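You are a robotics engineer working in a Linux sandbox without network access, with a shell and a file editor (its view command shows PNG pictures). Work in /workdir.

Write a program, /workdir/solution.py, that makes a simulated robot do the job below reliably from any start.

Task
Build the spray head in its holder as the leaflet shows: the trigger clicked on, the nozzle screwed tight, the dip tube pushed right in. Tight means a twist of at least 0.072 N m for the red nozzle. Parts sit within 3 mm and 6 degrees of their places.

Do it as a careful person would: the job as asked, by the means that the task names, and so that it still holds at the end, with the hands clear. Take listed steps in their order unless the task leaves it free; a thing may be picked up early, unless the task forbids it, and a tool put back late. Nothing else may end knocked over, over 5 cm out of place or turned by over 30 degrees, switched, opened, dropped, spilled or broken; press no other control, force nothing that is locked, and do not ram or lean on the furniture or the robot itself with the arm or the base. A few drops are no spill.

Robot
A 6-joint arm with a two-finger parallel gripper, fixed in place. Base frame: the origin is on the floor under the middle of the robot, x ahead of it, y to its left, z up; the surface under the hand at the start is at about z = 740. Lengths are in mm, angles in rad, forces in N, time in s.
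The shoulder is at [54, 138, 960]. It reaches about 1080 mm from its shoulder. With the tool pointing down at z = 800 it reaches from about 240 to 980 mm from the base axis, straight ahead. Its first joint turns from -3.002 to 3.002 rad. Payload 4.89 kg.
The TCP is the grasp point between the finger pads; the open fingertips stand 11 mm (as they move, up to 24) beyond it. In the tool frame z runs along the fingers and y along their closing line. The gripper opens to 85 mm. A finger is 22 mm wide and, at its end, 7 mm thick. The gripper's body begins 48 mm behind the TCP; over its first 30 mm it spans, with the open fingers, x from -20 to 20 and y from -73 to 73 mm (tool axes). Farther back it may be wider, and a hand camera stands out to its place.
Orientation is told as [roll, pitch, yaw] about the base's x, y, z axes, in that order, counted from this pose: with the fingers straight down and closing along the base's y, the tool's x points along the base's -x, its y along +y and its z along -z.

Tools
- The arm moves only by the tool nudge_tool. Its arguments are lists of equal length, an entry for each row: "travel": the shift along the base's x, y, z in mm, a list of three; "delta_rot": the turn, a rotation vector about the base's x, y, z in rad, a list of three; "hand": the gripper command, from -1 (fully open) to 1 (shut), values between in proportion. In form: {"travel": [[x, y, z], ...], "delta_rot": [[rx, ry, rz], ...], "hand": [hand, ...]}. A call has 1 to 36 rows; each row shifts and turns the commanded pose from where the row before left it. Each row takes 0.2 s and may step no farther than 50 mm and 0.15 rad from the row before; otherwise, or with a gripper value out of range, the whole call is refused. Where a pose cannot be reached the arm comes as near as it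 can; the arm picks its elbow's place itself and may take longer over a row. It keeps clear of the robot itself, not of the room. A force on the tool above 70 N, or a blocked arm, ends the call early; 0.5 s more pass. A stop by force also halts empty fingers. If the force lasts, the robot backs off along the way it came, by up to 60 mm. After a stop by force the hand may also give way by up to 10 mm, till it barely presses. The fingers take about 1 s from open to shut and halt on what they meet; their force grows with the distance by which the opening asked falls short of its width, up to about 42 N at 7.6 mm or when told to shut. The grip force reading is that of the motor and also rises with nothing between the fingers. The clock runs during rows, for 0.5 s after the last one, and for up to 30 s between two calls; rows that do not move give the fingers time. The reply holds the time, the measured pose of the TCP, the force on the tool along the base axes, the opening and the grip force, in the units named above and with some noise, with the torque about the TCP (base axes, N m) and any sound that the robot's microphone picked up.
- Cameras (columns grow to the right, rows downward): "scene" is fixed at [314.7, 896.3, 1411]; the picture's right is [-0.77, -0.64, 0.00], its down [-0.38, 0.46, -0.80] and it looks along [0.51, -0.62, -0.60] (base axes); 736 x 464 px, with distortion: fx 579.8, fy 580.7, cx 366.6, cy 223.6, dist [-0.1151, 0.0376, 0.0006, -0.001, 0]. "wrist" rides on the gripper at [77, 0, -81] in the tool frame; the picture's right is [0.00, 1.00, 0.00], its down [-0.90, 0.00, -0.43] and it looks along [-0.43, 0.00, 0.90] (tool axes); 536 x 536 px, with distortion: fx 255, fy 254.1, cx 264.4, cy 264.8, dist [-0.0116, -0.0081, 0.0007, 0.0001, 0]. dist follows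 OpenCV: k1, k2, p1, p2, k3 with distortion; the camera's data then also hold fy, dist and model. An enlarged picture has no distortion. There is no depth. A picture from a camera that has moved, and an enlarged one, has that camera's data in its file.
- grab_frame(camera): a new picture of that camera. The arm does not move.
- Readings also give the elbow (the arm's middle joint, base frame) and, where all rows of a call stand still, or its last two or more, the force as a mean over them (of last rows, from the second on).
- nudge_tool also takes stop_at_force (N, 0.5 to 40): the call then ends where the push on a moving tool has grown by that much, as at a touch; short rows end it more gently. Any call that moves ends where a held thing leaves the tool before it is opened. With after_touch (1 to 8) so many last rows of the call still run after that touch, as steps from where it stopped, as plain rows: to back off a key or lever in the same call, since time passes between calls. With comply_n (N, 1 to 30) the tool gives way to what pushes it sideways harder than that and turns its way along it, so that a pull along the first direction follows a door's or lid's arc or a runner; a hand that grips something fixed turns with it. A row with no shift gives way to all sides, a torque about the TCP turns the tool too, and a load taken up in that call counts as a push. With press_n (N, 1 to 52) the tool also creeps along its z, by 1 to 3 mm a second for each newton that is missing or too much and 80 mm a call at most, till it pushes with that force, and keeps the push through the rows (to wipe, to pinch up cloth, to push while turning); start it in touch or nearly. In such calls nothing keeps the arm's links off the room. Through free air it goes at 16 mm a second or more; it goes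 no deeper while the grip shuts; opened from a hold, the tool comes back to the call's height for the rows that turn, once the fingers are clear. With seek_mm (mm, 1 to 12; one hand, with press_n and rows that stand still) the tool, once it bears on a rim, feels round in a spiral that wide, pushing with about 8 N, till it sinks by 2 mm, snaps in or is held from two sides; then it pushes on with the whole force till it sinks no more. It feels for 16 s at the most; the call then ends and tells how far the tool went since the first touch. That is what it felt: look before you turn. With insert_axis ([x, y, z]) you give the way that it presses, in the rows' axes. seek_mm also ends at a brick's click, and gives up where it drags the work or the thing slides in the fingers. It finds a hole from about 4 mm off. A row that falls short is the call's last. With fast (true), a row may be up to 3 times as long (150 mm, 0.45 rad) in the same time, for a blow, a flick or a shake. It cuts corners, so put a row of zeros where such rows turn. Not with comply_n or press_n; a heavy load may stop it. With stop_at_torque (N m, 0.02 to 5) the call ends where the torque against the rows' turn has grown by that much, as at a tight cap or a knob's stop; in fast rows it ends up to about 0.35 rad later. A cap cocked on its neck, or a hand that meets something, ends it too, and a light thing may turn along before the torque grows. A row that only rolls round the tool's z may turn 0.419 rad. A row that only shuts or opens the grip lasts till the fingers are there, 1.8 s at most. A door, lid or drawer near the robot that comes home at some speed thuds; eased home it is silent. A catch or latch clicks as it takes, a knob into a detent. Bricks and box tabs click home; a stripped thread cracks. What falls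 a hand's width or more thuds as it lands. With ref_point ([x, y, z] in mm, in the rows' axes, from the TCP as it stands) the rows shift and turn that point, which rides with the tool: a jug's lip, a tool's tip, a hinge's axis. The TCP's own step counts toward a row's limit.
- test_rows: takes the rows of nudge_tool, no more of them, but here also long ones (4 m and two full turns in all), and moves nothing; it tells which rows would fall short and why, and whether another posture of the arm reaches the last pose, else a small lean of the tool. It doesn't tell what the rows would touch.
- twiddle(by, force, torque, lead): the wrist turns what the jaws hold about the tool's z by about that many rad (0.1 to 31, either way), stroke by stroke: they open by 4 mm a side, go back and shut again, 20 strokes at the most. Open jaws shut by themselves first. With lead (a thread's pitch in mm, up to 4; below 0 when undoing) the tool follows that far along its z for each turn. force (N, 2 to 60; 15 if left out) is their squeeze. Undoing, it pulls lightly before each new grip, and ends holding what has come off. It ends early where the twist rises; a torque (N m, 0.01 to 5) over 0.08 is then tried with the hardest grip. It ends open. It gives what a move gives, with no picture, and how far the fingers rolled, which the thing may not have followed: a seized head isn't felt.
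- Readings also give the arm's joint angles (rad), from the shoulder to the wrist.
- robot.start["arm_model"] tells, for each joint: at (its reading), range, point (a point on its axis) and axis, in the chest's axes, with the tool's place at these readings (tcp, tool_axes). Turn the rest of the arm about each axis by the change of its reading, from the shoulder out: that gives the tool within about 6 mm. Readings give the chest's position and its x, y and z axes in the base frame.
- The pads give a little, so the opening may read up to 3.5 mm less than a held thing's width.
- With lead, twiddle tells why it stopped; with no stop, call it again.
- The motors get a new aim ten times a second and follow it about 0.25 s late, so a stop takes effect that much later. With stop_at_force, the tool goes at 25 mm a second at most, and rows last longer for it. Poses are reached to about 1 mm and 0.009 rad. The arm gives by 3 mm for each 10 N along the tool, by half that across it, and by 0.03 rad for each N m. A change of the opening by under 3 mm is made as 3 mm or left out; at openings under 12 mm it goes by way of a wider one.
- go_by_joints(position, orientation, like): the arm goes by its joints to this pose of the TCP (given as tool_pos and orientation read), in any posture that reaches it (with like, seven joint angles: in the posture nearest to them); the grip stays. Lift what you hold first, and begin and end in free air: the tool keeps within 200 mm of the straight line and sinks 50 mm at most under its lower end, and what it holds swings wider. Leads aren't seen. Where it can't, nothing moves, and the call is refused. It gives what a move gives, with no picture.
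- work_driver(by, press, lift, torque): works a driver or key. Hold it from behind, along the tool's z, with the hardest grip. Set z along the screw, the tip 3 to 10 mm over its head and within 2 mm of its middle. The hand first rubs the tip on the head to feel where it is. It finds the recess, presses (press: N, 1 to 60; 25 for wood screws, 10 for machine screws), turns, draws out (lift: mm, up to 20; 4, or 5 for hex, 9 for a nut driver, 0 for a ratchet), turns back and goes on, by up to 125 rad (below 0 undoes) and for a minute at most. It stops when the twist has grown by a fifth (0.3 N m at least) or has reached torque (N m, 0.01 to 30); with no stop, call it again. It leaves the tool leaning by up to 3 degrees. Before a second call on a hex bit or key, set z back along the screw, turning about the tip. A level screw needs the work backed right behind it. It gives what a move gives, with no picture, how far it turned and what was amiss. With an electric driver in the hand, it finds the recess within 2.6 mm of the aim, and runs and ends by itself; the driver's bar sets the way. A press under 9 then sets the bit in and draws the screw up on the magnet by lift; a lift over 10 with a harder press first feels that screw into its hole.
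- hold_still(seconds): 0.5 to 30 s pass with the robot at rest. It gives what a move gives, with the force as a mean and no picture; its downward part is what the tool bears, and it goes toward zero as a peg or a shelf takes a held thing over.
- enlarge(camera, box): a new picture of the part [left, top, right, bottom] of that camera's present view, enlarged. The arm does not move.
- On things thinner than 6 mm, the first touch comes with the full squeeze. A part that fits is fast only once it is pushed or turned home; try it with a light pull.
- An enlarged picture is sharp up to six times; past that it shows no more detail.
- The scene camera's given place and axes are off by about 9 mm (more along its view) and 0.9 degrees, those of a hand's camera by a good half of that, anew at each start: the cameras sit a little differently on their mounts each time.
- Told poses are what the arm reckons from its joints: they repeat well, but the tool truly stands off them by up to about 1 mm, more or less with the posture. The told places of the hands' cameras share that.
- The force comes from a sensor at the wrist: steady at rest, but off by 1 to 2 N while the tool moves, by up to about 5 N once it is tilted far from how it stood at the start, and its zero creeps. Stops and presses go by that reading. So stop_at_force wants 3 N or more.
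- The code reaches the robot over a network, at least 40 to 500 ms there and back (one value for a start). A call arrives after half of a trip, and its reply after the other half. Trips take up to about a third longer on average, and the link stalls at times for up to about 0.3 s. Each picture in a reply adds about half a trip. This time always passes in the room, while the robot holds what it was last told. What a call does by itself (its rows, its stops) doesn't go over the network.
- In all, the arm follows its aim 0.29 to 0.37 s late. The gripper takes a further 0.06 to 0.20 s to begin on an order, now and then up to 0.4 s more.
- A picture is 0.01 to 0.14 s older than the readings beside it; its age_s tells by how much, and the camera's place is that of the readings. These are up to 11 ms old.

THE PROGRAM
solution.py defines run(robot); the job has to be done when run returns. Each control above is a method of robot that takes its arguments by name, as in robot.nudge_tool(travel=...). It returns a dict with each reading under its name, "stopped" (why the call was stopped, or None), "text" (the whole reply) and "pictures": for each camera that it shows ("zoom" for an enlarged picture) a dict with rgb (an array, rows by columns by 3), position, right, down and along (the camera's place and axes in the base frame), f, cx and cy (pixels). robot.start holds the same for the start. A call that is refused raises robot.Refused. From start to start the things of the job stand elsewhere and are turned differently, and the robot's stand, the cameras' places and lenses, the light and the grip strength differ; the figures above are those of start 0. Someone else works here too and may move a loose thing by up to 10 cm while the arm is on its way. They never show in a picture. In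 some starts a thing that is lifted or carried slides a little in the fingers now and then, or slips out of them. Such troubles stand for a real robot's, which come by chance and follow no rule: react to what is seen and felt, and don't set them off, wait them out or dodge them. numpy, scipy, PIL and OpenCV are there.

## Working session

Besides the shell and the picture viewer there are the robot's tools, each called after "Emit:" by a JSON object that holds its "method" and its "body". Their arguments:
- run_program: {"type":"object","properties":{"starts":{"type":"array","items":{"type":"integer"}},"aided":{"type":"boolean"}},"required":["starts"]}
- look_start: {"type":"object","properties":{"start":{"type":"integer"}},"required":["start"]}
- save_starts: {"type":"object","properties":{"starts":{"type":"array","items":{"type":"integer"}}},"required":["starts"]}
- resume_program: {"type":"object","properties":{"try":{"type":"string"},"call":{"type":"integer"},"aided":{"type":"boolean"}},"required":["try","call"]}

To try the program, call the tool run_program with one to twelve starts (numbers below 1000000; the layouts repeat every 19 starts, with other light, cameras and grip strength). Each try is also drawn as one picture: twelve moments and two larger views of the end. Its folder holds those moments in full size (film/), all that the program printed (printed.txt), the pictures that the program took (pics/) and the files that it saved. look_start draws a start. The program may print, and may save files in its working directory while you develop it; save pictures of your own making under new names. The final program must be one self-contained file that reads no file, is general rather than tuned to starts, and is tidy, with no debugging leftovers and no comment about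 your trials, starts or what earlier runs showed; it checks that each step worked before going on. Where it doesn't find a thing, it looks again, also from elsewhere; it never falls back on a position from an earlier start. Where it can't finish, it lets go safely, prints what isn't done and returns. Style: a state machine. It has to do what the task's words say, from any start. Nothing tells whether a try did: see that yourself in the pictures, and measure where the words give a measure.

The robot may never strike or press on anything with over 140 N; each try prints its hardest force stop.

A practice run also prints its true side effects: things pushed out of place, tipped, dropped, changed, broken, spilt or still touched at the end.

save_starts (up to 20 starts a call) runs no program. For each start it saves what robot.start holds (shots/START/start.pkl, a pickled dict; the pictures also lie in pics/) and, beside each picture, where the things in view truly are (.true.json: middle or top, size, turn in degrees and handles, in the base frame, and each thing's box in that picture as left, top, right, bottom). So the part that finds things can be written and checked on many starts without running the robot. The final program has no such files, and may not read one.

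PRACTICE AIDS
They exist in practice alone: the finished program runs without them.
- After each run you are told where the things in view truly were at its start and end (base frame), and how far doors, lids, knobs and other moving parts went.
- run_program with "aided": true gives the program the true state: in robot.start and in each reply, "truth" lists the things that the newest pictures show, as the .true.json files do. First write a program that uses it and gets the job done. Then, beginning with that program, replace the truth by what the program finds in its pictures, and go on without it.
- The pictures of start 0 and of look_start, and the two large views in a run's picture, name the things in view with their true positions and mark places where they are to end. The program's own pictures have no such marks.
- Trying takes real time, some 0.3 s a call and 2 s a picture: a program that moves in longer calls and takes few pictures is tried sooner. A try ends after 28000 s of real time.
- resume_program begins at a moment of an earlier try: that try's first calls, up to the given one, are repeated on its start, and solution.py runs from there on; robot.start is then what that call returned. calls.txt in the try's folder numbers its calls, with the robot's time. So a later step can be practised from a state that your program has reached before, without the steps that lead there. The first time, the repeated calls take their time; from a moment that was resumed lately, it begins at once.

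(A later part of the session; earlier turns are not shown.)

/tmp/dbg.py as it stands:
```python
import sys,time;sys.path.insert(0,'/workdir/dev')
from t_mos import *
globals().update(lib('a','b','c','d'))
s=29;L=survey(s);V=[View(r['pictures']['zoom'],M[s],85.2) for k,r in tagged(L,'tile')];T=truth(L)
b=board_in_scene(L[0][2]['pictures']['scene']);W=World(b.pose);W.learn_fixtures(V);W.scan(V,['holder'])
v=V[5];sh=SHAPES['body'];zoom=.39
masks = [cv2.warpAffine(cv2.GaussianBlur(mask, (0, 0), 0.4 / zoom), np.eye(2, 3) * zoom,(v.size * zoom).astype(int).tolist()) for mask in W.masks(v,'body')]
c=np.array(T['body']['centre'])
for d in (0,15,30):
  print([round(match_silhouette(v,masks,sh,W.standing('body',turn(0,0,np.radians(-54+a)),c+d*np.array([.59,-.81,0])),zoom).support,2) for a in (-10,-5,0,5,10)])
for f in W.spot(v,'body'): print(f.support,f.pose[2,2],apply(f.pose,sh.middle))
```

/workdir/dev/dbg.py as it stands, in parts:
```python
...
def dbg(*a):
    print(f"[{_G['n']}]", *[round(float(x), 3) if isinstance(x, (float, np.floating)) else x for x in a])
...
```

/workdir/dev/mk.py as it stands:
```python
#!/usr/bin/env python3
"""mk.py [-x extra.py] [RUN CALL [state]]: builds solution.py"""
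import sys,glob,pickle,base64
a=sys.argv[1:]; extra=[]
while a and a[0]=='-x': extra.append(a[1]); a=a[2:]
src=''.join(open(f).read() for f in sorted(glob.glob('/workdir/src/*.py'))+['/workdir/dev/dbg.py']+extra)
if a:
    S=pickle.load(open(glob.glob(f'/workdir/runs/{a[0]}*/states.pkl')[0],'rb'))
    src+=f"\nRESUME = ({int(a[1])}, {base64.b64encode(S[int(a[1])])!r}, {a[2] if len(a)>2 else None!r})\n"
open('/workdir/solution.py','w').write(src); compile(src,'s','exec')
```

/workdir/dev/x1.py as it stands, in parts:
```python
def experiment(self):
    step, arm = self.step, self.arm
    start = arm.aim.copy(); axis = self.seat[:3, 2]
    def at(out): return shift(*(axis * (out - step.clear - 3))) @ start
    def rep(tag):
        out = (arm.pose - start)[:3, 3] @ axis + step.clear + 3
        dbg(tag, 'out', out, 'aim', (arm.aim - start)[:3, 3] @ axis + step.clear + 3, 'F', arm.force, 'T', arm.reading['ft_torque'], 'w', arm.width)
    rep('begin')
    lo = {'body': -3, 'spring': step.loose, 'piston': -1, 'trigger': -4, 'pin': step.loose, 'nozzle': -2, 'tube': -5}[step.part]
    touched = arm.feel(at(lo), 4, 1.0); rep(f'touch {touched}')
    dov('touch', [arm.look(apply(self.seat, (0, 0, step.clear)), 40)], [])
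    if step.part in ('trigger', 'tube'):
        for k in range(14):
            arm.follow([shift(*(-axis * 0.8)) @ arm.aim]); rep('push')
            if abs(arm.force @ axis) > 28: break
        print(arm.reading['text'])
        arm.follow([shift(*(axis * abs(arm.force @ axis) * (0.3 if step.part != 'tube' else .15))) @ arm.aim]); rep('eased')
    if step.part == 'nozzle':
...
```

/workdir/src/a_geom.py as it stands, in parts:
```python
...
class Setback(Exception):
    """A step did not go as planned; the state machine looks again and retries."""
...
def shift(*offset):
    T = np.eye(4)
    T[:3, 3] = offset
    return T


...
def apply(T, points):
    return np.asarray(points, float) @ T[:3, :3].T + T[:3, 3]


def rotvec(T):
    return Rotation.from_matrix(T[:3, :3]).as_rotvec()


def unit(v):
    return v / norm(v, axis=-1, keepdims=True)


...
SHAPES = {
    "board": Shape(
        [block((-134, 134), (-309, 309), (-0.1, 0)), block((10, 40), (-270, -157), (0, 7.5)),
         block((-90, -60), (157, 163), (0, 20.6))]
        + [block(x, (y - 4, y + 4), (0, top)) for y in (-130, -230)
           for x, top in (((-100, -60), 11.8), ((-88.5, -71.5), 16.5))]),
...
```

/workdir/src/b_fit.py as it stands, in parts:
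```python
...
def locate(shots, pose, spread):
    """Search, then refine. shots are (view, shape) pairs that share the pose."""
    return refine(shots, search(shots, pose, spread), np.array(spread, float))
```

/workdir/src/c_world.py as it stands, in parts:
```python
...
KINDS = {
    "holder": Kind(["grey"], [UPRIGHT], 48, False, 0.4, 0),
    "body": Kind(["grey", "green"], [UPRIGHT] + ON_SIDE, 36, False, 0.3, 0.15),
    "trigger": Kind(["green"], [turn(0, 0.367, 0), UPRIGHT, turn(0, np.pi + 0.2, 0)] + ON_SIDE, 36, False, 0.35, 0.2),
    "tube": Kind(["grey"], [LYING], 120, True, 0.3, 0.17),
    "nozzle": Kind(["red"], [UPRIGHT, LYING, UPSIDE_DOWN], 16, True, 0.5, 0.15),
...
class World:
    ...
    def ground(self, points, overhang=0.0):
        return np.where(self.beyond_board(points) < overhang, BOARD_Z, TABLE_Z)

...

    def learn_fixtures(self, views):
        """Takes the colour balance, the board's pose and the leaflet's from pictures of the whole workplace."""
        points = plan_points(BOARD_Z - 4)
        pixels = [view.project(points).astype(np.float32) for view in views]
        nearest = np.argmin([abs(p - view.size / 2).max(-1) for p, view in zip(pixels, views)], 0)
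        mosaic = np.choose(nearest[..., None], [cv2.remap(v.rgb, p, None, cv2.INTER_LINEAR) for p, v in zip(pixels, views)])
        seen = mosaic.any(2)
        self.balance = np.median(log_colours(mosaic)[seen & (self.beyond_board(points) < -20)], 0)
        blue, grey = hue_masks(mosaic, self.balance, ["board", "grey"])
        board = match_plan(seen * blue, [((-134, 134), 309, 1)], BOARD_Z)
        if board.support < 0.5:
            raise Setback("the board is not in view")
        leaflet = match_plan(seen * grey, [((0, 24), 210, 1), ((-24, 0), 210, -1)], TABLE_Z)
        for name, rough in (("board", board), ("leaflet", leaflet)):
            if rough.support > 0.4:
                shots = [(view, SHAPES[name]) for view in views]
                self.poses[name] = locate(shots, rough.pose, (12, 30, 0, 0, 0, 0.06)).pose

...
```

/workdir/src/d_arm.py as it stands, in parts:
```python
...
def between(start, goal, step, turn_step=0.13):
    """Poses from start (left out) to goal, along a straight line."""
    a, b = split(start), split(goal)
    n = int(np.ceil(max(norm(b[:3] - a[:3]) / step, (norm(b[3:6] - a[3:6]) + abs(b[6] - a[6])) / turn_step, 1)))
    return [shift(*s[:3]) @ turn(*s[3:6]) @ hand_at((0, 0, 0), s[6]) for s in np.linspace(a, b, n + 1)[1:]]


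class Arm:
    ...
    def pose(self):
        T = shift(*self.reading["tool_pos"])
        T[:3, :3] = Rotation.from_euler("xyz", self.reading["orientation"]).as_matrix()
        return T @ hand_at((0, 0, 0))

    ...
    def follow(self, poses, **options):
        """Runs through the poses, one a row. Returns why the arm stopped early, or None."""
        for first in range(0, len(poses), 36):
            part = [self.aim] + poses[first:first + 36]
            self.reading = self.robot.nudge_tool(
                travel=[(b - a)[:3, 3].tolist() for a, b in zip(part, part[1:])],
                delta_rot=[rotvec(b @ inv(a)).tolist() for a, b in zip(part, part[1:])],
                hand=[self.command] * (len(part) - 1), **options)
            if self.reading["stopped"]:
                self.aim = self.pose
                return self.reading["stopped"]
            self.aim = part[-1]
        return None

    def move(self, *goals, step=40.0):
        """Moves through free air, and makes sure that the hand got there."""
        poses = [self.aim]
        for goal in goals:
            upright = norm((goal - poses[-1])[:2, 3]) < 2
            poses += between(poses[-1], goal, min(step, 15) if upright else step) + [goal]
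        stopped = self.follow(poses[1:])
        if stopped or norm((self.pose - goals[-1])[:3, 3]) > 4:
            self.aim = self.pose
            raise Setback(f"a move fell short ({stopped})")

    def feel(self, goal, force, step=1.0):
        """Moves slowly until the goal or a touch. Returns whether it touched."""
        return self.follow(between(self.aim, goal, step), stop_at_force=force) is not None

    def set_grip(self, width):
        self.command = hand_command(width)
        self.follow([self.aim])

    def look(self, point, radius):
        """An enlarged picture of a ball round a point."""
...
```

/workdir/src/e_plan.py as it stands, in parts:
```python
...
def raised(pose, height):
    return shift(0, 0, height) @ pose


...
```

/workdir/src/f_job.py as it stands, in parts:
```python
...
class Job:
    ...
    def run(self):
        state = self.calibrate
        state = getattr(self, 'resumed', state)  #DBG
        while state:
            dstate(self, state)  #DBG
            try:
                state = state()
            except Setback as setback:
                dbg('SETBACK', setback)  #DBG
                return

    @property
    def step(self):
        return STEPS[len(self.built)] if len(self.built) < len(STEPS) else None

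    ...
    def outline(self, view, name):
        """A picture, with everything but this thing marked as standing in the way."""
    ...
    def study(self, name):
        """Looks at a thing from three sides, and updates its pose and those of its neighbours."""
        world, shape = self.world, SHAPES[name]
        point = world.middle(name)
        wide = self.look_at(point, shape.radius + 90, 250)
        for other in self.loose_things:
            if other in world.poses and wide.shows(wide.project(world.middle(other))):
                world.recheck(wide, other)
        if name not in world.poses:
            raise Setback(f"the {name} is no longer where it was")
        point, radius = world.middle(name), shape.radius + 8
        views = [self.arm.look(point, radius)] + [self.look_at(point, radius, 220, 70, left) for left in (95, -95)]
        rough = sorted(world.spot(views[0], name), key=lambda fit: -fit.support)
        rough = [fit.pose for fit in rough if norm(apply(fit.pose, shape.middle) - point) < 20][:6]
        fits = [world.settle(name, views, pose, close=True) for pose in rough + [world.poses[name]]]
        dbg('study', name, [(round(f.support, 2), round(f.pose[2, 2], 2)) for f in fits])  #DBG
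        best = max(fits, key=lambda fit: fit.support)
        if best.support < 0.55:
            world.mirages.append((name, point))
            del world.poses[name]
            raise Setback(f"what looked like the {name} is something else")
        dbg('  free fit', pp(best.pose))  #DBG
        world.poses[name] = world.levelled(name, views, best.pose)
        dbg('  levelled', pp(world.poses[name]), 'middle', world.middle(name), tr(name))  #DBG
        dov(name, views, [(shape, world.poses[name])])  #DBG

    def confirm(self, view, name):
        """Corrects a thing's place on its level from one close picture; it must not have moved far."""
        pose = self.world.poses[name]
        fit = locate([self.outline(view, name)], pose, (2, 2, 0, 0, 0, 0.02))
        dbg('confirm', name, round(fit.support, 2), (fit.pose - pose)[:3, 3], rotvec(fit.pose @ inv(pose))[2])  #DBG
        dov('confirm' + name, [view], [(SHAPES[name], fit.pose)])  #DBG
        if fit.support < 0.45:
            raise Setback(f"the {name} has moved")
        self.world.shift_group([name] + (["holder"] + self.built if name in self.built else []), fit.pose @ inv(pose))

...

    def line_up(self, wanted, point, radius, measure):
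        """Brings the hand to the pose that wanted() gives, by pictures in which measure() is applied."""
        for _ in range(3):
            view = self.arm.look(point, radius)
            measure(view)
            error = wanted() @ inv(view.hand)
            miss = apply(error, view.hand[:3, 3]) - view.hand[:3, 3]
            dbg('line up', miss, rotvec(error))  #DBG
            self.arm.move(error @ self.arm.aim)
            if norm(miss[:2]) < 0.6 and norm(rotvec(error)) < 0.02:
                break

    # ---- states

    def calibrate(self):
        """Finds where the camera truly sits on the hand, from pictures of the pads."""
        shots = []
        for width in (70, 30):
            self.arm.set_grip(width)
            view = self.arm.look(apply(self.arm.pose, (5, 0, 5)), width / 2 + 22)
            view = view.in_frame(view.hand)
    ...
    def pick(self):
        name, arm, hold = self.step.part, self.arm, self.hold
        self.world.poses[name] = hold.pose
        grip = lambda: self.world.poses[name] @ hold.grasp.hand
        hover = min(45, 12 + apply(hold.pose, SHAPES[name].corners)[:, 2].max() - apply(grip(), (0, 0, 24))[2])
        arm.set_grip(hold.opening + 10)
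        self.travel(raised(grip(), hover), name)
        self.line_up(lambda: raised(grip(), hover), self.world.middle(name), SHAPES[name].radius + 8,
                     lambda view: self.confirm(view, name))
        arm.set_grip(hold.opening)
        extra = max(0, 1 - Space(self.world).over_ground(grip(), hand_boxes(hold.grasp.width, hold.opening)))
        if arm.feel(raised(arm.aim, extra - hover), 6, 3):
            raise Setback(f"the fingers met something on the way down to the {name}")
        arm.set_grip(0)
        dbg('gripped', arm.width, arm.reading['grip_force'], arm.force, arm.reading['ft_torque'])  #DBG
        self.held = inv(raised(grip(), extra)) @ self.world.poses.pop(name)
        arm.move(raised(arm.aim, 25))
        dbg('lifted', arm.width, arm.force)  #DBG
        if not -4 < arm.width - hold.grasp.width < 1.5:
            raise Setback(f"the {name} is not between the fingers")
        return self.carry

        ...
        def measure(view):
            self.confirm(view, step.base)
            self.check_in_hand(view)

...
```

```bash
cd /workdir; python3 -c "
import pickle,numpy as np,glob
from scipy.spatial.transform import Rotation as R
np.set_printoptions(precision=4,suppress=True,linewidth=170)
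for f in ['runs/010_start6/log.pkl','runs/009_start6/log.pkl','runs/006_start19/log.pkl']:
  L=pickle.load(open(f,'rb'))
  for d,dr in ((0,2),(1,3),(2,4),(9,9)):
    aim=np.array(L[0][2]['tool_pos']); rot=R.from_euler('xyz',L[0][2]['orientation']); E=[];ER=[]
    for k,(n,a,r) in enumerate(L):
      if n=='nudge_tool':
        if r['stopped']: break
        aim=aim+np.round(a['travel'],d).sum(0); E.append(np.array(r['tool_pos'])-aim)
        for v in np.round(a['delta_rot'],dr): rot=R.from_rotvec(v)*rot
        ER.append((R.from_euler('xyz',r['orientation'])*rot.inv()).as_rotvec())
    print(f,d,dr,len(E),np.mean(E,0),np.std(E,0),np.mean(ER,0),np.std(ER,0))
"
```

```text
runs/010_start6/log.pkl 0 2 56 [ 6.2357 -7.7607 24.8982] [ 2.8055  6.2801 19.3671] [-0.0182 -0.0213 -0.0294] [0.0281 0.0174 0.0531]
runs/010_start6/log.pkl 1 3 56 [ 0.1929 -0.0232  0.0161] [0.3139 0.2507 0.2374] [ 0.0004  0.0015 -0.0064] [0.0012 0.0025 0.0025]
runs/010_start6/log.pkl 2 4 56 [-0.215  -1.0189  0.8645] [0.3666 0.5422 1.5025] [-0.0002  0.0002  0.003 ] [0.0012 0.0022 0.0019]
runs/010_start6/log.pkl 9 9 56 [-0.1695 -1.1188  0.7893] [0.3746 0.5795 1.3838] [-0.0003  0.0003  0.0025] [0.0013 0.0022 0.0016]
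runs/009_start6/log.pkl 0 2 26 [ 4.2885 -1.85    7.3731] [3.0875 5.1701 7.38  ] [ 0.0005 -0.0092  0.0491] [0.0296 0.0191 0.038 ]
runs/009_start6/log.pkl 1 3 26 [ 0.0385 -0.0962 -0.1615] [0.2403 0.2175 0.1923] [-0.0001  0.0008 -0.0068] [0.0025 0.002  0.0056]
runs/009_start6/log.pkl 2 4 26 [-0.0504 -0.3854 -0.4869] [0.3568 0.4704 0.316 ] [-0.0008  0.0005  0.0006] [0.002  0.0018 0.002 ]
runs/009_start6/log.pkl 9 9 26 [-0.0085 -0.3948 -0.4524] [0.3442 0.4556 0.318 ] [-0.0008  0.0006  0.0004] [0.0021 0.0018 0.0019]
runs/006_start19/log.pkl 0 2 9 [ 0.2556 -4.5444 -6.3222] [1.0057 1.0123 0.9126] [ 0.0008 -0.0013  0.0031] [0.0024 0.0031 0.0047]
runs/006_start19/log.pkl 1 3 9 [-0.2    -0.1333 -0.1556] [0.2494 0.3018 0.1832] [ 0.0002 -0.0002  0.001 ] [0.0007 0.0006 0.0016]
runs/006_start19/log.pkl 2 4 9 [ 0.1611 -0.2244  0.22  ] [0.3168 0.3054 0.1511] [ 0.0002 -0.0001  0.001 ] [0.0006 0.0007 0.0016]
runs/006_start19/log.pkl 9 9 9 [ 0.1206 -0.2499  0.2432] [0.3142 0.3089 0.1519] [ 0.0002 -0.0001  0.001 ] [0.0006 0.0007 0.0015]
```

```bash
cd /workdir; python3 -c "
import pickle,numpy as np
np.set_printoptions(precision=2,suppress=True,linewidth=170)
a=np.radians(35.6); R=np.array([[np.cos(a),np.sin(a),0],[-np.sin(a),np.cos(a),0],[0,0,1]])
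for f,ks in (('runs/009_start6/log.pkl',(38,45,46)),('runs/010_start6/log.pkl',(38,46,47,50,53,56,59,62,65,68,71,74))):
  L=pickle.load(open(f,'rb'))
  for k in ks:
    r=L[k][2]; print(f,k,r['tool_pos'],r['orientation'],R@(np.array(r['tool_pos'])-(634,350,749)),R@r['wrist_force'])
"
python3 - <<'E'
s=open('/workdir/src/d_arm.py').read()
s=s.replace("""        \"\"\"Runs through the poses, one a row. Returns why the arm stopped early, or None.\"\"\"
""","""        \"\"\"Runs through the poses, one a row. Returns why the arm stopped early, or None.\"\"\"
        poses = [shift(*(pose[:3, 3].round(1) - pose[:3, 3])) @ pose for pose in poses]  # rows count in 0.1 mm
""")
open('/workdir/src/d_arm.py','w').write(s)
E
```

```text
runs/009_start6/log.pkl 38 [666.3, 609.2, 793.1] [0.002, 0.0, 3.129] [177.15 191.95  44.1 ] [-0.17 -0.24  0.8 ]
runs/009_start6/log.pkl 45 [569.8, 304.1, 829.4] [-0.003, 0.002, 0.621] [-78.92   0.05  80.4 ] [ 0.22 -0.04  0.2 ]
runs/009_start6/log.pkl 46 [569.9, 304.2, 828.0] [-0.003, 0.002, 0.621] [-78.78   0.07  79.  ] [ 0.1 -0.2  0.6]
runs/010_start6/log.pkl 38 [666.4, 609.1, 793.0] [-0.005, 0.0, 3.124] [177.17 191.81  44.  ] [-0.1  0.2  0.6]
runs/010_start6/log.pkl 46 [569.4, 303.7, 829.8] [-0.005, 0.0, 0.625] [-79.48  -0.04  80.8 ] [ 0.02 -0.14  0.1 ]
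runs/010_start6/log.pkl 47 [569.8, 303.9, 823.7] [-0.005, 0.0, 0.625] [-79.04  -0.11  74.7 ] [0.05 0.58 0.2 ]
runs/010_start6/log.pkl 50 [570.1, 304.7, 823.8] [-0.005, 0.0, 0.625] [-78.33   0.36  74.8 ] [-0.28 -0.05 -0.1 ]
runs/010_start6/log.pkl 53 [571.5, 305.0, 824.3] [-0.005, 0.0, 0.625] [-77.01  -0.21  75.3 ] [-0.26  0.67 -0.2 ]
runs/010_start6/log.pkl 56 [571.5, 305.7, 824.6] [-0.005, 0.0, 0.625] [-76.61   0.36  75.6 ] [0.14 0.02 0.1 ]
runs/010_start6/log.pkl 59 [569.0, 303.5, 824.6] [-0.005, -0.003, 0.625] [-79.92   0.03  75.6 ] [2.34 0.17 0.8 ]
runs/010_start6/log.pkl 62 [569.6, 305.3, 825.9] [-0.005, -0.002, 0.625] [-78.38   1.14  76.9 ] [ 0.36 -0.87  1.3 ]
runs/010_start6/log.pkl 65 [571.1, 303.8, 826.2] [-0.005, 0.0, 0.625] [-78.04  -0.95  77.2 ] [-0.09  0.56  0.3 ]
runs/010_start6/log.pkl 68 [570.0, 305.0, 826.3] [-0.005, 0.0, 0.625] [-78.23   0.67  77.3 ] [0.2 0.1 0.3]
runs/010_start6/log.pkl 71 [570.4, 304.0, 826.2] [-0.005, 0.0, 0.625] [-78.49  -0.38  77.2 ] [ 0.36 -0.01  0.1 ]
runs/010_start6/log.pkl 74 [569.7, 304.1, 826.9] [-0.005, 0.0, 0.625] [-79.     0.11  77.9 ] [-0.13  0.34  0.  ]
```

```bash
cd /workdir; python3 - <<'E'
s=open('src/d_arm.py').read()
old=s[s.index("    def feel(self"):s.index("    def set_grip")]
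new='''    def feel(self, goal, step=1.5):
        """Moves slowly in a straight line until the goal or a touch. Returns whether it touched.

        The force reading is only steady at rest, so a stop counts once a small further push meets resistance.
        """
        way, free = unit((goal - self.aim)[:3, 3]), self.force
        for _ in range(4):
            stopped = self.follow(between(self.aim, goal, step) + [goal], stop_at_force=6)
            if stopped:
                self.follow([shift(*1.3 * way) @ self.aim])
            if (free - self.force) @ way > 2 or norm(free - self.force) > 5:
                self.follow([shift(*(self.pose - self.aim)[:3, 3]) @ self.aim])
                return True
            if not stopped or (goal - self.aim)[:3, 3] @ way < 0.3:
                return False
        return True

'''
s=s.replace(old,new)
open('src/d_arm.py','w').write(s)
s=open('src/f_job.py').read()
s=s.replace("arm.feel(raised(arm.aim, extra - hover), 6, 3)","arm.feel(raised(arm.aim, extra - hover), 3)")
s=s.replace("""        fit = locate([self.outline(view, name)], pose, (2, 2, 0, 0, 0, 0.02))
""","""        spins = KINDS[name].is_round and abs(pose[2, 2]) > 0.7
        fit = locate([self.outline(view, name)], pose, (2, 2, 0, 0, 0, 0 if spins else 0.02))
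""")
open('src/f_job.py','w').write(s)
s=open('dev/x1.py').read()
s=s.replace("arm.feel(at(lo), 4, 1.0)","arm.feel(at(lo), 1.0)")
open('dev/x1.py','w').write(s)
E
dev/mk.py -x dev/x1.py
```

```text
(no output)
```

Emit:
{"method": "run_program", "body": {"starts": [6], "aided": true}}

```text
start 6: the program ran to its end; ended at 152 s after 103 calls; force stops 0; side effects: none; picture: runs/011_start6/film.png
truly, at the start (base frame, mm): spray head holder middle [634.0, 350.0, 772.0], turned 36.0 degrees; pump body middle [639.0, 610.0, 785.0], turned 179.0 degrees; steel spring middle [610.0, 44.0, 756.0], turned 6.0 degrees; blue piston middle [741.0, 159.0, 761.0], turned -18.0 degrees; orange swirl pin middle [602.0, 115.0, 759.0], turned -53.0 degrees; white dip tube middle [541.0, 182.0, 754.0], turned -172.0 degrees; green trigger middle [529.0, 554.0, 757.0], turned 81.0 degrees; red nozzle middle [672.0, 70.0, 760.0], turned 20.0 degrees; blue work board middle [613.0, 321.0, 755.0], turned -90.0 degrees; leaflet middle [891.0, 269.0, 873.0], turned -84.0 degrees
truly, at the end (base frame, mm): spray head holder middle [634.0, 350.0, 772.0], turned 36.0 degrees; pump body middle [592.0, 319.0, 809.0], turned 36.0 degrees; blue piston middle [741.0, 159.0, 761.0], turned -18.0 degrees; orange swirl pin middle [602.0, 115.0, 759.0], turned -53.0 degrees; white dip tube middle [541.0, 182.0, 754.0], turned -172.0 degrees; green trigger middle [529.0, 554.0, 757.0], turned 81.0 degrees; red nozzle middle [672.0, 70.0, 760.0], turned 20.0 degrees; leaflet middle [891.0, 269.0, 873.0], turned -84.0 degrees; blue work board middle [613.0, 321.0, 755.0], turned -90.0 degrees
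oat64(0.8), np.float64(1.0)), (np.float64(0.74), np.float64(1.0))]
[65]   free fit [610.19  45.29 749.26] x->-2.5 z[ 0.004 -0.003  1.   ]
[65]   levelled [610.23  45.27 749.26] x->-2.5 z[ 0. -0.  1.] middle [610.23  45.27 756.06] TRUE [610.0, 44.0, 756.0] yaw 6.0 tilt 0
[65] STATE plan spring t=101
[65] plan 6.746 20.2 [610.23  45.27 780.71] x->-160.2 z[-0.  0. -1.] 2.858 [590.48 319.24 844.45] x->-165.6 z[-0.     0.002 -1.   ]
[65] STATE pick spring t=101
[68] confirm spring 0.71 [ 0.09  0.28 -0.  ] -0.0
[68] line up [ 1.36 -0.61  0.35] [ 0.  0. -0.]
[70] confirm spring 0.69 [-0.61 -0.15  0.  ] 0.0
[70] line up [-1.43 -0.01  0.33] [-0.01 -0.   -0.  ]
[72] confirm spring 0.61 [ 0.36  0.23 -0.  ] 0.0
[72] line up [ 0.25  0.36 -0.52] [ 0.  0. -0.]
[76] gripped 11.5 36.8 [-0.2  0.3  0. ] [-0.02, -0.02, 0.01]
[77] lifted 11.5 [-0.2  0.5  0.1]
[77] STATE carry spring t=119
[79] confirm body 0.68 [-0.07 -0.05  0.  ] 0.0
[79] in hand spring 0.92 [-1.6  -0.09  0.57] [ 0.   -0.05 -0.01]
[79]    tight 0.82 [-0.3  -0.03 -0.  ] [-0. -0.  0.]
[79] line up [ 0.51 -0.65  0.14] [0. 0. 0.]
[81] confirm body 0.66 [-0.14  0.06  0.  ] 0.001
[81] in hand spring 0.85 [-0.33 -0.07  0.59] [0.01 0.01 0.01]
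[81]    tight 0.84 [ 0.    0.01 -0.  ] [-0. -0.  0.]
[81] line up [-0.27  0.61  0.11] [-0.  0.  0.]
[83] confirm body 0.68 [0.15 0.08 0.  ] -0.0
[83] in hand spring 0.82 [-0.11 -0.03  0.23] [0.   0.01 0.02]
[83]    tight 0.82 [-0.  0. -0.] [-0.  0.  0.]
[83] line up [-0.52 -0.39  0.21] [-0. -0.  0.]
[85] STATE fit spring t=131
[85] begin out 27.901 aim 28.2 F [-0.1  0.1  0.2] T [0.0, -0.04, 0.01] w 11.5
[86] touch False out 18.8 aim 19.0 F [0.1 0.  0.4] T [0.03, 0.01, 0.0] w 11.5
[96] body now 0.733 [-77.62  -0.23  24.55] x->-0.3 z[-0.002 -0.002  1.   ]
[96] AFTER spring 0.0 [23.87 -0.04 18.79] x->0.1 z[ 0.001 -0.     1.   ] TRUE [590.0, 320.0, 800.0] yaw -5.0 tilt 0 TRUE [592.0, 319.0, 809.0] yaw 36.0 tilt 0
[96] STATE find piston t=144
[103] study piston [(np.float64(0.94), np.float64(1.0)), (np.float64(0.94), np.float64(-1.0)), (np.float64(0.31), np.float64(0.05)), (np.float64(0.28), np.float64(0.1)), (np.float64(0.34), np.float64(0.05)), (np.float64(0.36), np.float64(-0.19)), (np.float64(0.94), np.float64(-1.0))]
[103]   free fit [740.13 159.85 767.37] x->-170.2 z[ 0.005  0.002 -1.   ]
[103]   levelled [740.15 159.85 767.35] x->-170.3 z[ 0.  0. -1.] middle [740.15 159.85 755.55] TRUE [741.0, 159.0, 761.0] yaw -18.0 tilt 0
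[103] STATE plan piston t=152
[103] SETBACK no grasp
```

```bash
cd /workdir; head -45 runs/011_start6/printed.txt | tail -32; python3 -c "
import pickle,numpy as np,glob
np.set_printoptions(precision=2,suppress=True,linewidth=190)
for f in ['runs/011_start6/log.pkl','runs/010_start6/log.pkl']:
    L=pickle.load(open(f,'rb'))
    aim=np.array(L[0][2]['tool_pos']); q0=np.array(L[0][2]['joint_angles'] if 'joint_angles' in L[0][2] else 0)
    for k,(n,a,r) in enumerate(L):
      if n=='nudge_tool':
        if r['stopped']: aim=np.array(r['tool_pos']); print(k,'stop'); continue
        t=np.round(a['travel'],1); aim=aim+t.sum(0); p=np.array(r['tool_pos']); h=np.arctan2(p[1],p[0]-60)-0.2; R=np.array([[np.cos(h),np.sin(h),0],[-np.sin(h),np.cos(h),0],[0,0,1]])
        nz=[x for x in t if abs(x).sum()>0]
        if k>30: print(k,len(t),'last',R@(nz[-1] if nz else t[0]),'sum',R@t.sum(0),'err',R@(p-aim), r['stopped'] or '')
"
```

```text
[34] confirm body 0.86 [-0.57 -0.2  -0.  ] -0.001
[34] line up [ 0.19 -0.55 -0.48] [-0. -0. -0.]
[38] gripped 23.9 36.0 [-0.1  0.2  1. ] [-0.03, -0.04, 0.01]
[39] lifted 23.9 [-0.2  0.2 -0.2]
[39] STATE carry body t=66
[41] confirm holder 0.85 [0.6  0.49 0.  ] 0.001
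[41] in hand body 0.78 [ 0.41 -0.1  -0.96] [0.   0.05 0.  ]
[41]    tight 0.71 [-0.56  0.    0.  ] [-0. -0. -0.]
[41] line up [ 0.51 -0.89 -0.05] [ 0. -0. -0.]
[43] confirm holder 0.89 [-0.18 -0.25 -0.  ] -0.001
[43] in hand body 0.75 [ 0.89  0.23 -0.57] [-0.01  0.06 -0.01]
[43]    tight 0.74 [ 0.    0.06 -0.  ] [-0. -0.  0.]
[43] line up [-0.24  0.47  0.05] [-0.01 -0.    0.  ]
[45] STATE fit body t=76
[45] begin out 13.0 aim 13.0 F [-0.1  0.2  0.2] T [-0.01, 0.01, -0.02] w 23.9
[46]   stopped: stopped in row 17: the force on the tool changed by as much as was asked; the commanded pose now lies on the row's line, as far along as the tool got
[48] touch True out 0.3 aim 0.3 F [0.3 0.3 0.8] T [-0.01, 0.02, 0.0] w 23.9
[58] AFTER body 0.836 [-77.77  -0.33  24.56] x->-0.1 z[-0.001 -0.002  1.   ] TRUE [592.0, 319.0, 809.0] yaw 36.0 tilt 0 TRUE [592.0, 319.0, 809.0] yaw 36.0 tilt 0
[58] STATE find spring t=93
[65] study spring [(np.float64(0.61), np.float64(0.2)), (np.float64(0.61), np.float64(-0.23)), (np.float64(0.8), np.float64(1.0)), (np.float64(0.74), np.float64(1.0))]
[65]   free fit [610.19  45.29 749.26] x->-2.5 z[ 0.004 -0.003  1.   ]
[65]   levelled [610.23  45.27 749.26] x->-2.5 z[ 0. -0.  1.] middle [610.23  45.27 756.06] TRUE [610.0, 44.0, 756.0] yaw 6.0 tilt 0
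[65] STATE plan spring t=101
[65] plan 6.746 20.2 [610.23  45.27 780.71] x->-160.2 z[-0.  0. -1.] 2.858 [590.48 319.24 844.45] x->-165.6 z[-0.     0.002 -1.   ]
[65] STATE pick spring t=101
[68] confirm spring 0.71 [ 0.09  0.28 -0.  ] -0.0
[68] line up [ 1.36 -0.61  0.35] [ 0.  0. -0.]
[70] confirm spring 0.69 [-0.61 -0.15  0.  ] 0.0
[70] line up [-1.43 -0.01  0.33] [-0.01 -0.   -0.  ]
[72] confirm spring 0.61 [ 0.36  0.23 -0.  ] 0.0
[72] line up [ 0.25  0.36 -0.52] [ 0.  0. -0.]
[76] gripped 11.5 36.8 [-0.2  0.3  0. ] [-0.02, -0.02, 0.01]
32 1 last [0. 0. 0.] sum [0. 0. 0.] err [ 0.3  -0.28  0.1 ] 
33 20 last [ 0.47  4.13 -2.6 ] sum [  8.94  78.43 -50.1 ] err [-0.25 -0.19  0.3 ] 
35 2 last [-0.17 -0.61 -0.5 ] sum [-0.17 -0.61 -0.5 ] err [-0.08  0.42 -0.4 ] 
36 1 last [0. 0. 0.] sum [0. 0. 0.] err [-0.08  0.42 -0.3 ] 
37 16 last [ 0.  0. -3.] sum [  0.   0. -45.] err [0.55 0.11 0.  ] 
38 1 last [0. 0. 0.] sum [0. 0. 0.] err [0.55 0.11 0.3 ] 
39 3 last [ 0.   0.  12.5] sum [ 0.  0. 25.] err [ 0.08 -0.06 -0.4 ] 
40 26 last [ 0.   0.  -7.8] sum [-193.64 -255.21   16.2 ] err [0.13 0.06 0.1 ] 
42 2 last [ 0.17 -1.01 -0.1 ] sum [ 0.17 -1.01 -0.1 ] err [ 0.18 -0.38  0.3 ] 
44 2 last [-0.02  0.54  0.1 ] sum [-0.02  0.54  0.1 ] err [ 0.18 -0.7   0.1 ] 
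45 2 last [ 0.  0. -4.] sum [ 0.  0. -4.] err [ 0.15 -0.79  0.  ] 
46 stop
47 1 last [ 0.   0.  -1.3] sum [ 0.   0.  -1.3] err [-0.03 -0.09  1.3 ] 
48 1 last [-0.03 -0.09  1.3 ] sum [-0.03 -0.09  1.3 ] err [0. 0. 0.] 
50 1 last [0. 0. 0.] sum [0. 0. 0.] err [0. 0. 0.] 
51 4 last [ 0.  0. 15.] sum [ 0.  0. 45.] err [ 0.   0.  -0.1] 
52 1 last [0. 0. 0.] sum [0. 0. 0.] err [0. 0. 0.] 
53 4 last [34.55  4.77 15.4 ] sum [103.66  14.32  46.1 ] err [ 0.35  0.09 -0.6 ] 
55 4 last [-20.15  33.75   0.  ] sum [-60.72 101.17   0.  ] err [-0.08  0.27 -0.1 ] 
57 6 last [  7.66 -37.2    0.  ] sum [  38.48 -186.12    0.  ] err [ 0.04 -0.31  0.2 ] 
59 7 last [ 13.17 -31.38   1.7 ] sum [  78.68 -187.91   10.  ] err [ 0.04 -0.3  -0.3 ] 
62 5 last [-14.79  25.51  -7.5 ] sum [-59.17 102.15 -30.  ] err [-0.02 -0.5  -0.2 ] 
64 6 last [  8.37 -37.06   0.  ] sum [  42.04 -185.26    0.  ] err [-0.04 -0.22 -0.1 ] 
66 1 last [0. 0. 0.] sum [0. 0. 0.] err [-0.1  -0.03  0.  ] 
67 7 last [  0.   0. -12.] sum [-11.01  95.87 -89.2 ] err [-0.62  0.13 -0.3 ] 
69 2 last [ 1.46 -0.43  0.3 ] sum [ 1.46 -0.43  0.3 ] err [ 0.2   0.02 -0.5 ] 
71 2 last [-1.39 -0.17  0.3 ] sum [-1.39 -0.17  0.3 ] err [0.39 0.15 0.  ] 
73 2 last [ 0.15  0.42 -0.5 ] sum [ 0.15  0.42 -0.5 ] err [ 0.27 -0.57 -0.5 ] 
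74 1 last [0. 0. 0.] sum [0. 0. 0.] err [ 0.26 -0.47 -0.5 ] 
75 8 last [ 0.   0.  -2.6] sum [  0.    0.  -18.2] err [ 0.36 -0.46 -0.3 ] 
76 1 last [0. 0. 0.] sum [0. 0. 0.] err [ 0.26 -0.47 -0.3 ] 
77 3 last [ 0.   0.  12.5] sum [ 0.  0. 25.] err [-0.03 -0.61 -0.2 ] 
78 19 last [  0.    0.  -11.2] sum [ 73.19 264.9   50.4 ] err [-0.25  0.19 -0.2 ] 
80 2 last [ 0.24 -0.83  0.1 ] sum [ 0.24 -0.83  0.1 ] err [-0.19 -0.25 -0.2 ] 
82 2 last [-0.08  0.67  0.1 ] sum [-0.08  0.67  0.1 ] err [ 0.47 -0.17 -0.1 ] 
84 2 last [-0.6  -0.21  0.2 ] sum [-0.6  -0.21  0.2 ] err [-0.1  -0.28 -0.4 ] 
85 2 last [ 0.  0. -4.] sum [ 0.  0. -4.] err [-0.01 -0.32 -0.3 ] 
86 11 last [ 0.   0.  -0.9] sum [ 0.   0.  -9.2] err [-0.03 -0.09 -0.2 ] 
88 1 last [0. 0. 0.] sum [0. 0. 0.] err [-0.03 -0.09 -0.1 ] 
89 4 last [ 0.  0. 15.] sum [ 0.  0. 45.] err [-0.29 -0.22 -0.5 ] 
90 1 last [0. 0. 0.] sum [0. 0. 0.] err [-0.29 -0.22 -0.6 ] 
91 3 last [38.62  2.8   9.9 ] sum [77.28  5.7  19.7 ] err [-0.03 -0.09 -0.7 ] 
93 4 last [-20.17  33.74   0.  ] sum [-60.74 101.22   0.  ] err [-0.58 -0.03 -0.6 ] 
95 6 last [  7.77 -37.21   0.  ] sum [  38.46 -186.08    0.  ] err [ 0.23  0.16 -0.2 ] 
97 6 last [ 36.19 -14.43   2.  ] sum [180.96 -71.97  10.  ] err [-0.  -0.3 -0.3] 
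100 5 last [-15.63  25.09  -7.5 ] sum [-62.32 100.23 -30.  ] err [-0.28  0.15 -0.3 ] 
102 6 last [  7.04 -37.36   0.  ] sum [  35.38 -186.69    0.  ] err [ 0.02 -0.2  -0.4 ] 
32 1 last [0. 0. 0.] sum [0. 0. 0.] err [-0.45  0.02  0.  ] 
33 20 last [ 0.47  4.13 -2.6 ] sum [  8.9   78.52 -49.4 ] err [ 0.58 -0.03  0.1 ] 
35 2 last [-0.14  0.33  0.2 ] sum [-0.14  0.33  0.2 ] err [-0.19  0.25 -0.3 ] 
36 1 last [0. 0. 0.] sum [0. 0. 0.] err [-0.19  0.25 -0.2 ] 
37 15 last [ 0.  0. -3.] sum [  0.   0. -45.] err [ 0.69 -0.22 -0.1 ] 
38 1 last [0. 0. 0.] sum [0. 0. 0.] err [ 0.58 -0.03 -0.  ] 
39 3 last [ 0.   0.  12.5] sum [ 0.  0. 25.] err [0.28 0.06 0.1 ] 
40 26 last [ 0.   0.  -8.6] sum [-193.73 -256.34   15.4 ] err [ 0.03 -0.22 -0.1 ] 
42 2 last [1.65 0.48 0.4 ] sum [1.65 0.48 0.4 ] err [ 0.12 -0.25  0.3 ] 
44 2 last [-0.19  0.07  0.  ] sum [-0.19  0.07  0.  ] err [ 0.31 -0.32 -0.  ] 
45 2 last [ 0.  0. -4.] sum [ 0.  0. -4.] err [ 0.25 -0.19 -0.1 ] 
46 2 last [0. 0. 0.] sum [0. 0. 0.] err [ 0.25 -0.19 -0.  ] 
47 11 last [ 0.   0.  -0.6] sum [ 0.   0.  -6.6] err [ 0.69 -0.14  0.5 ] 
48 2 last [0. 0. 7.] sum [0. 0. 7.] err [ 0.5  -0.07 -0.2 ] 
49 2 last [0.95 0.3  0.  ] sum [0.95 0.3  0.  ] err [0.23 0.34 0.2 ] 
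50 11 last [ 0.   0.  -0.6] sum [ 0.   0.  -6.6] err [0.29 0.22 0.2 ] 
51 2 last [0. 0. 7.] sum [0. 0. 7.] err [0.29 0.22 0.2 ] 
52 2 last [0.95 0.3  0.  ] sum [0.95 0.3  0.  ] err [ 0.24 -0.83  0.  ] 
53 11 last [ 0.   0.  -0.6] sum [ 0.   0.  -6.6] err [ 0.75 -0.27  0.3 ] 
54 2 last [0. 0. 7.] sum [0. 0. 7.] err [ 0.27 -0.73 -0.2 ] 
55 2 last [0.95 0.3  0.  ] sum [0.95 0.3  0.  ] err [-0.28  0.1  -0.2 ] 
56 11 last [ 0.   0.  -0.6] sum [ 0.   0.  -6.6] err [0.03 0.09 0.2 ] 
57 2 last [0. 0. 7.] sum [0. 0. 7.] err [-0.09  0.03  0.  ] 
58 2 last [-3.88 -1.08  0.  ] sum [-3.88 -1.08  0.  ] err [ 0.5  -0.39  0.1 ] 
59 11 last [ 0.   0.  -0.6] sum [ 0.   0.  -6.6] err [ 0.82 -0.08 -0.2 ] 
60 2 last [0. 0. 7.] sum [0. 0. 7.] err [ 0.23  0.34 -0.4 ] 
61 2 last [1.61 1.55 0.  ] sum [1.61 1.55 0.  ] err [-0.13 -0.06 -0.1 ] 
62 11 last [ 0.   0.  -0.6] sum [ 0.   0.  -6.6] err [ 0.38 -0.13  0.7 ] 
63 2 last [0. 0. 7.] sum [0. 0. 7.] err [ 0.09 -0.35 -0.1 ] 
64 2 last [ 0.6  -1.91  0.  ] sum [ 0.6  -1.91  0.  ] err [-0.16  0.16 -0.1 ] 
65 11 last [ 0.   0.  -0.6] sum [ 0.   0.  -6.6] err [ 0.69 -0.14  0.6 ] 
66 2 last [0. 0. 7.] sum [0. 0. 7.] err [ 0.38 -0.13 -0.2 ] 
67 2 last [-0.45  1.43  0.  ] sum [-0.45  1.43  0.  ] err [ 0.72 -0.36 -0.1 ] 
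68 11 last [ 0.   0.  -0.6] sum [ 0.   0.  -6.6] err [ 0.5  -0.07  0.3 ] 
69 2 last [0. 0. 7.] sum [0. 0. 7.] err [ 0.5  -0.07 -0.4 ] 
70 2 last [ 0.3  -0.95  0.  ] sum [ 0.3  -0.95  0.  ] err [ 0.12 -0.25 -0.3 ] 
71 11 last [ 0.   0.  -0.6] sum [ 0.   0.  -6.6] err [ 0.25 -0.19 -0.2 ] 
72 2 last [0. 0. 7.] sum [0. 0. 7.] err [ 0.  -0.   0.2] 
73 2 last [-0.63  0.33  0.  ] sum [-0.63  0.33  0.  ] err [ 0.28 -0.1   0.  ] 
74 11 last [ 0.   0.  -0.6] sum [ 0.   0.  -6.6] err [ 0.25 -0.19  0.1 ] 
75 2 last [0. 0. 7.] sum [0. 0. 7.] err [ 0.16 -0.16  0.4 ] 
```

```bash
cd /workdir; python3 - <<'E'
s=open('src/d_arm.py').read()
s=s.replace("""            raise Setback(f"a move fell short ({stopped})")
""","""            raise Setback(f"a move fell short ({stopped})")
        self.aim = shift(*(0.25 * (self.pose - self.aim)[:3, 3]).round(1)) @ self.aim  # keeps track of any drift
""")
open('src/d_arm.py','w').write(s)
s=open('src/f_job.py').read()
old=s[s.index("    def line_up"):s.index("    # ---- states")]
new='''    def line_up(self, wanted, point, radius, measure):
        """Brings the hand to the pose that wanted() gives, by pictures in which measure() is applied."""
        for _ in range(3):
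            before = wanted()
            measure(self.arm.look(point, radius))
            dbg('line up', (wanted() - before)[:3, 3], rotvec(wanted() @ inv(before)))  #DBG
            self.arm.move(wanted())
            if norm((wanted() - before)[:3, 3]) < 1.2:
                break

'''
s=s.replace(old,new)
s=s.replace("""        dbg('study', name, [(round(f.support, 2), round(f.pose[2, 2], 2)) for f in fits])  #DBG
        best = max(fits, key=lambda fit: fit.support)
""","""        dbg('study', name, [f"{f.support:.2f}/{f.pose[2, 2]:.2f}/{world.height(name, f.pose):.1f}" for f in fits])  #DBG
        best = max(fits, key=lambda fit: fit.support - world.unlikeliness(name, fit.pose))
""")
open('src/f_job.py','w').write(s)
s=open('src/c_world.py').read()
s=s.replace("""    def learn_fixtures(""","""    def height(self, name, pose):
        \"\"\"How far a thing at this pose floats above the board or the table.\"\"\"
        corners = apply(pose, SHAPES[name].corners)
        return (corners[:, 2] - self.ground(corners)).min()

    def unlikeliness(self, name, pose):
        height = self.height(name, pose)
        return 0.1 * max(0, -height - 1.5) + 0.02 * np.clip(height - 2.5, 0, 5) * (name != "tube")

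    def learn_fixtures(""")
open('src/c_world.py','w').write(s)
E
dev/mk.py -x dev/x1.py 011 96
```

```text
(no output)
```

Emit:
{"method": "resume_program", "body": {"try": "011_start6", "call": 96, "aided": true}}

```text
start 6: the program ran to its end; ended at 158 s after 10 calls; force stops 0; side effects: none; picture: runs/012_start6/film.png
truly, at the start (base frame, mm): spray head holder middle [634.0, 350.0, 772.0], turned 36.0 degrees; pump body middle [639.0, 610.0, 785.0], turned 179.0 degrees; steel spring middle [610.0, 44.0, 756.0], turned 6.0 degrees; blue piston middle [741.0, 159.0, 761.0], turned -18.0 degrees; orange swirl pin middle [602.0, 115.0, 759.0], turned -53.0 degrees; white dip tube middle [541.0, 182.0, 754.0], turned -172.0 degrees; green trigger middle [529.0, 554.0, 757.0], turned 81.0 degrees; red nozzle middle [672.0, 70.0, 760.0], turned 20.0 degrees; blue work board middle [613.0, 321.0, 755.0], turned -90.0 degrees; leaflet middle [891.0, 269.0, 873.0], turned -84.0 degrees
truly, at the end (base frame, mm): spray head holder middle [634.0, 350.0, 772.0], turned 36.0 degrees; pump body middle [592.0, 319.0, 809.0], turned 36.0 degrees; blue piston middle [681.0, 231.0, 761.0], turned -33.0 degrees; orange swirl pin middle [602.0, 115.0, 759.0], turned -53.0 degrees; white dip tube middle [541.0, 182.0, 754.0], turned -172.0 degrees; green trigger middle [529.0, 554.0, 757.0], turned 81.0 degrees; red nozzle middle [672.0, 70.0, 760.0], turned 20.0 degrees; leaflet middle [891.0, 269.0, 873.0], turned -84.0 degrees; blue work board middle [613.0, 321.0, 755.0], turned -90.0 degrees
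[96] STATE find piston t=144
[103] study piston ['0.82/1.00/0.8', '0.84/-1.00/-4.7', '0.35/0.19/-6.4', '0.32/0.03/-4.4', '0.31/0.17/-10.0', '0.83/-1.00/-4.7']
[103]   free fit [739.98 159.74 749.47] x->-9.1 z[-0. -0.  1.]
[103]   levelled [739.97 159.73 749.47] x->-9.1 z[-0. -0.  1.] middle [739.97 159.73 761.27] TRUE [741.0, 159.0, 761.0] yaw -18.0 tilt 0
[103] STATE plan piston t=151
[103] plan 6.951 24.2 [739.97 159.73 786.3 ] x->176.6 z[ 0. -0. -1.] 3.163 [590.45 319.43 844.75] x->-158.1 z[ 0.     0.002 -1.   ]
[103] STATE pick piston t=151
[106] confirm piston 0.14 [ 2.06 -0.99  0.  ] 0.0
[106] SETBACK the piston has moved
```

```bash
cd /workdir; python3 - <<'E'
s=open('src/f_job.py').read()
s=s.replace("""                dbg('SETBACK', setback)  #DBG
                return
""","""                dbg('SETBACK', setback)  #DBG
                self.setbacks += 1
                if self.setbacks > 4 or self.held is not None:
                    return
                state = self.find if self.step.part in self.world.poses else self.survey
""")
open('src/f_job.py','w').write(s)
E
dev/mk.py -x dev/x1.py 011 96
```

```text
(no output)
```

Emit:
{"method": "resume_program", "body": {"try": "011_start6", "call": 96, "aided": true}}

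```text
start 6: the program ran to its end; ended at 449 s after 179 calls; force stops 0; side effects: none; picture: runs/013_start6/film.png
truly, at the start (base frame, mm): spray head holder middle [634.0, 350.0, 772.0], turned 36.0 degrees; pump body middle [639.0, 610.0, 785.0], turned 179.0 degrees; steel spring middle [610.0, 44.0, 756.0], turned 6.0 degrees; blue piston middle [741.0, 159.0, 761.0], turned -18.0 degrees; orange swirl pin middle [602.0, 115.0, 759.0], turned -53.0 degrees; white dip tube middle [541.0, 182.0, 754.0], turned -172.0 degrees; green trigger middle [529.0, 554.0, 757.0], turned 81.0 degrees; red nozzle middle [672.0, 70.0, 760.0], turned 20.0 degrees; blue work board middle [613.0, 321.0, 755.0], turned -90.0 degrees; leaflet middle [891.0, 269.0, 873.0], turned -84.0 degrees
truly, at the end (base frame, mm): spray head holder middle [634.0, 351.0, 772.0], turned 36.0 degrees; pump body middle [592.0, 321.0, 809.0], turned 36.0 degrees; blue piston middle [591.0, 320.0, 819.0], turned -14.0 degrees; white dip tube middle [541.0, 182.0, 754.0], turned -172.0 degrees; green trigger middle [596.0, 327.0, 834.0], turned 40.0 degrees; red nozzle middle [572.0, 306.0, 844.0], turned 49.0 degrees; blue work board middle [613.0, 322.0, 755.0], turned -90.0 degrees; leaflet middle [891.0, 269.0, 873.0], turned -84.0 degrees
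8]   stopped: the twist at the wrist rose to the torque asked for
[238]   TEXT heard: snap
time: 408.0
tool_pos: [571.3, 306.0, 867.8]
orientation: [-0.002, 0.008, -0.213]
wrist_force: [-0.7, 0.1, 0.1]
mean force: [-0.47, 0.14, 0.02]
ft_torque: [-0.01, -0.11, 0.0]
width: 30.8
grip_force: 0.1
joint angles: [0.311, 0.415, 0.0, 1.81, 2.217, 1.567, 0.525]
elbow: [220.9, 59.0, 1349.0]
chest position: [0.1, 0.2, 960.1]
chest axes: [[1.0, 0.0, 0.0], [0.0, 1.0, 0.0], [0.0, 0.0, 1.0]]
heard: snap
fingers rolled: 12.584
strokes: 7
stopped: the twist at the wrist rose to the torque asked for
[238] twiddled out 3.601 aim 3.601 F [-0.7  0.1  0.1] T [-0.01, -0.11, 0.0] w 30.8
[247] body now 0.669 [-77.54   0.71  24.16] x->0.2 z[0.001 0.    1.   ]
[247] AFTER nozzle 0.751 [-0.16  0.12 60.34] x->-1.9 z[ 0.01  -0.011  1.   ] TRUE [572.0, 306.0, 844.0] yaw 49.0 tilt 0 TRUE [592.0, 321.0, 809.0] yaw 36.0 tilt 0
[247] STATE find tube t=419
[254] study tube ['0.83/-0.03/-2.6', '0.92/0.03/0.7', '0.81/-0.03/-3.2']
[254]   free fit [616.91 193.62 752.44] x->-93.7 z[-0.989 -0.143  0.026]
[254]   levelled [616.91 193.62 752.44] x->-93.7 z[-0.989 -0.143  0.026] middle [541.72 182.76 754.39] TRUE [541.0, 182.0, 754.0] yaw -172.0 tilt 2
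[254] STATE plan tube t=426
[254] SETBACK no grasp
[254] STATE find tube t=426
[261] study tube ['0.93/0.03/0.7', '0.79/-0.03/-3.1', '0.78/-0.03/-2.9', '0.94/0.03/0.6', '0.94/0.03/0.6']
[261]   free fit [615.45 193.26 752.36] x->-89.8 z[-0.989 -0.143  0.026]
[261]   levelled [615.45 193.26 752.36] x->-89.8 z[-0.989 -0.143  0.026] middle [540.25 182.43 754.31] TRUE [541.0, 182.0, 754.0] yaw -172.0 tilt 2
[261] STATE plan tube t=433
[261] SETBACK no grasp
[261] STATE find tube t=433
[268] study tube ['0.93/0.03/0.7', '0.81/-0.03/-2.7', '0.83/-0.03/-2.6', '0.94/0.03/0.7', '0.94/0.03/0.7']
[268]   free fit [615.22 193.42 752.51] x->-89.4 z[-0.989 -0.143  0.025]
[268]   levelled [615.22 193.42 752.51] x->-89.4 z[-0.989 -0.143  0.025] middle [540.02 182.58 754.45] TRUE [541.0, 182.0, 754.0] yaw -172.0 tilt 2
[268] STATE plan tube t=441
[268] SETBACK no grasp
[268] STATE find tube t=441
[275] study tube ['0.95/0.03/0.3', '0.80/-0.03/-3.1', '0.79/-0.03/-3.0', '0.95/0.03/0.3', '0.94/0.03/0.3']
[275]   free fit [615.49 193.4  752.09] x->107.0 z[-0.989 -0.143  0.025]
[275]   levelled [615.49 193.4  752.09] x->107.0 z[-0.989 -0.143  0.025] middle [540.29 182.55 754.02] TRUE [541.0, 182.0, 754.0] yaw -172.0 tilt 2
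[275] STATE plan tube t=448
[275] SETBACK no grasp
```

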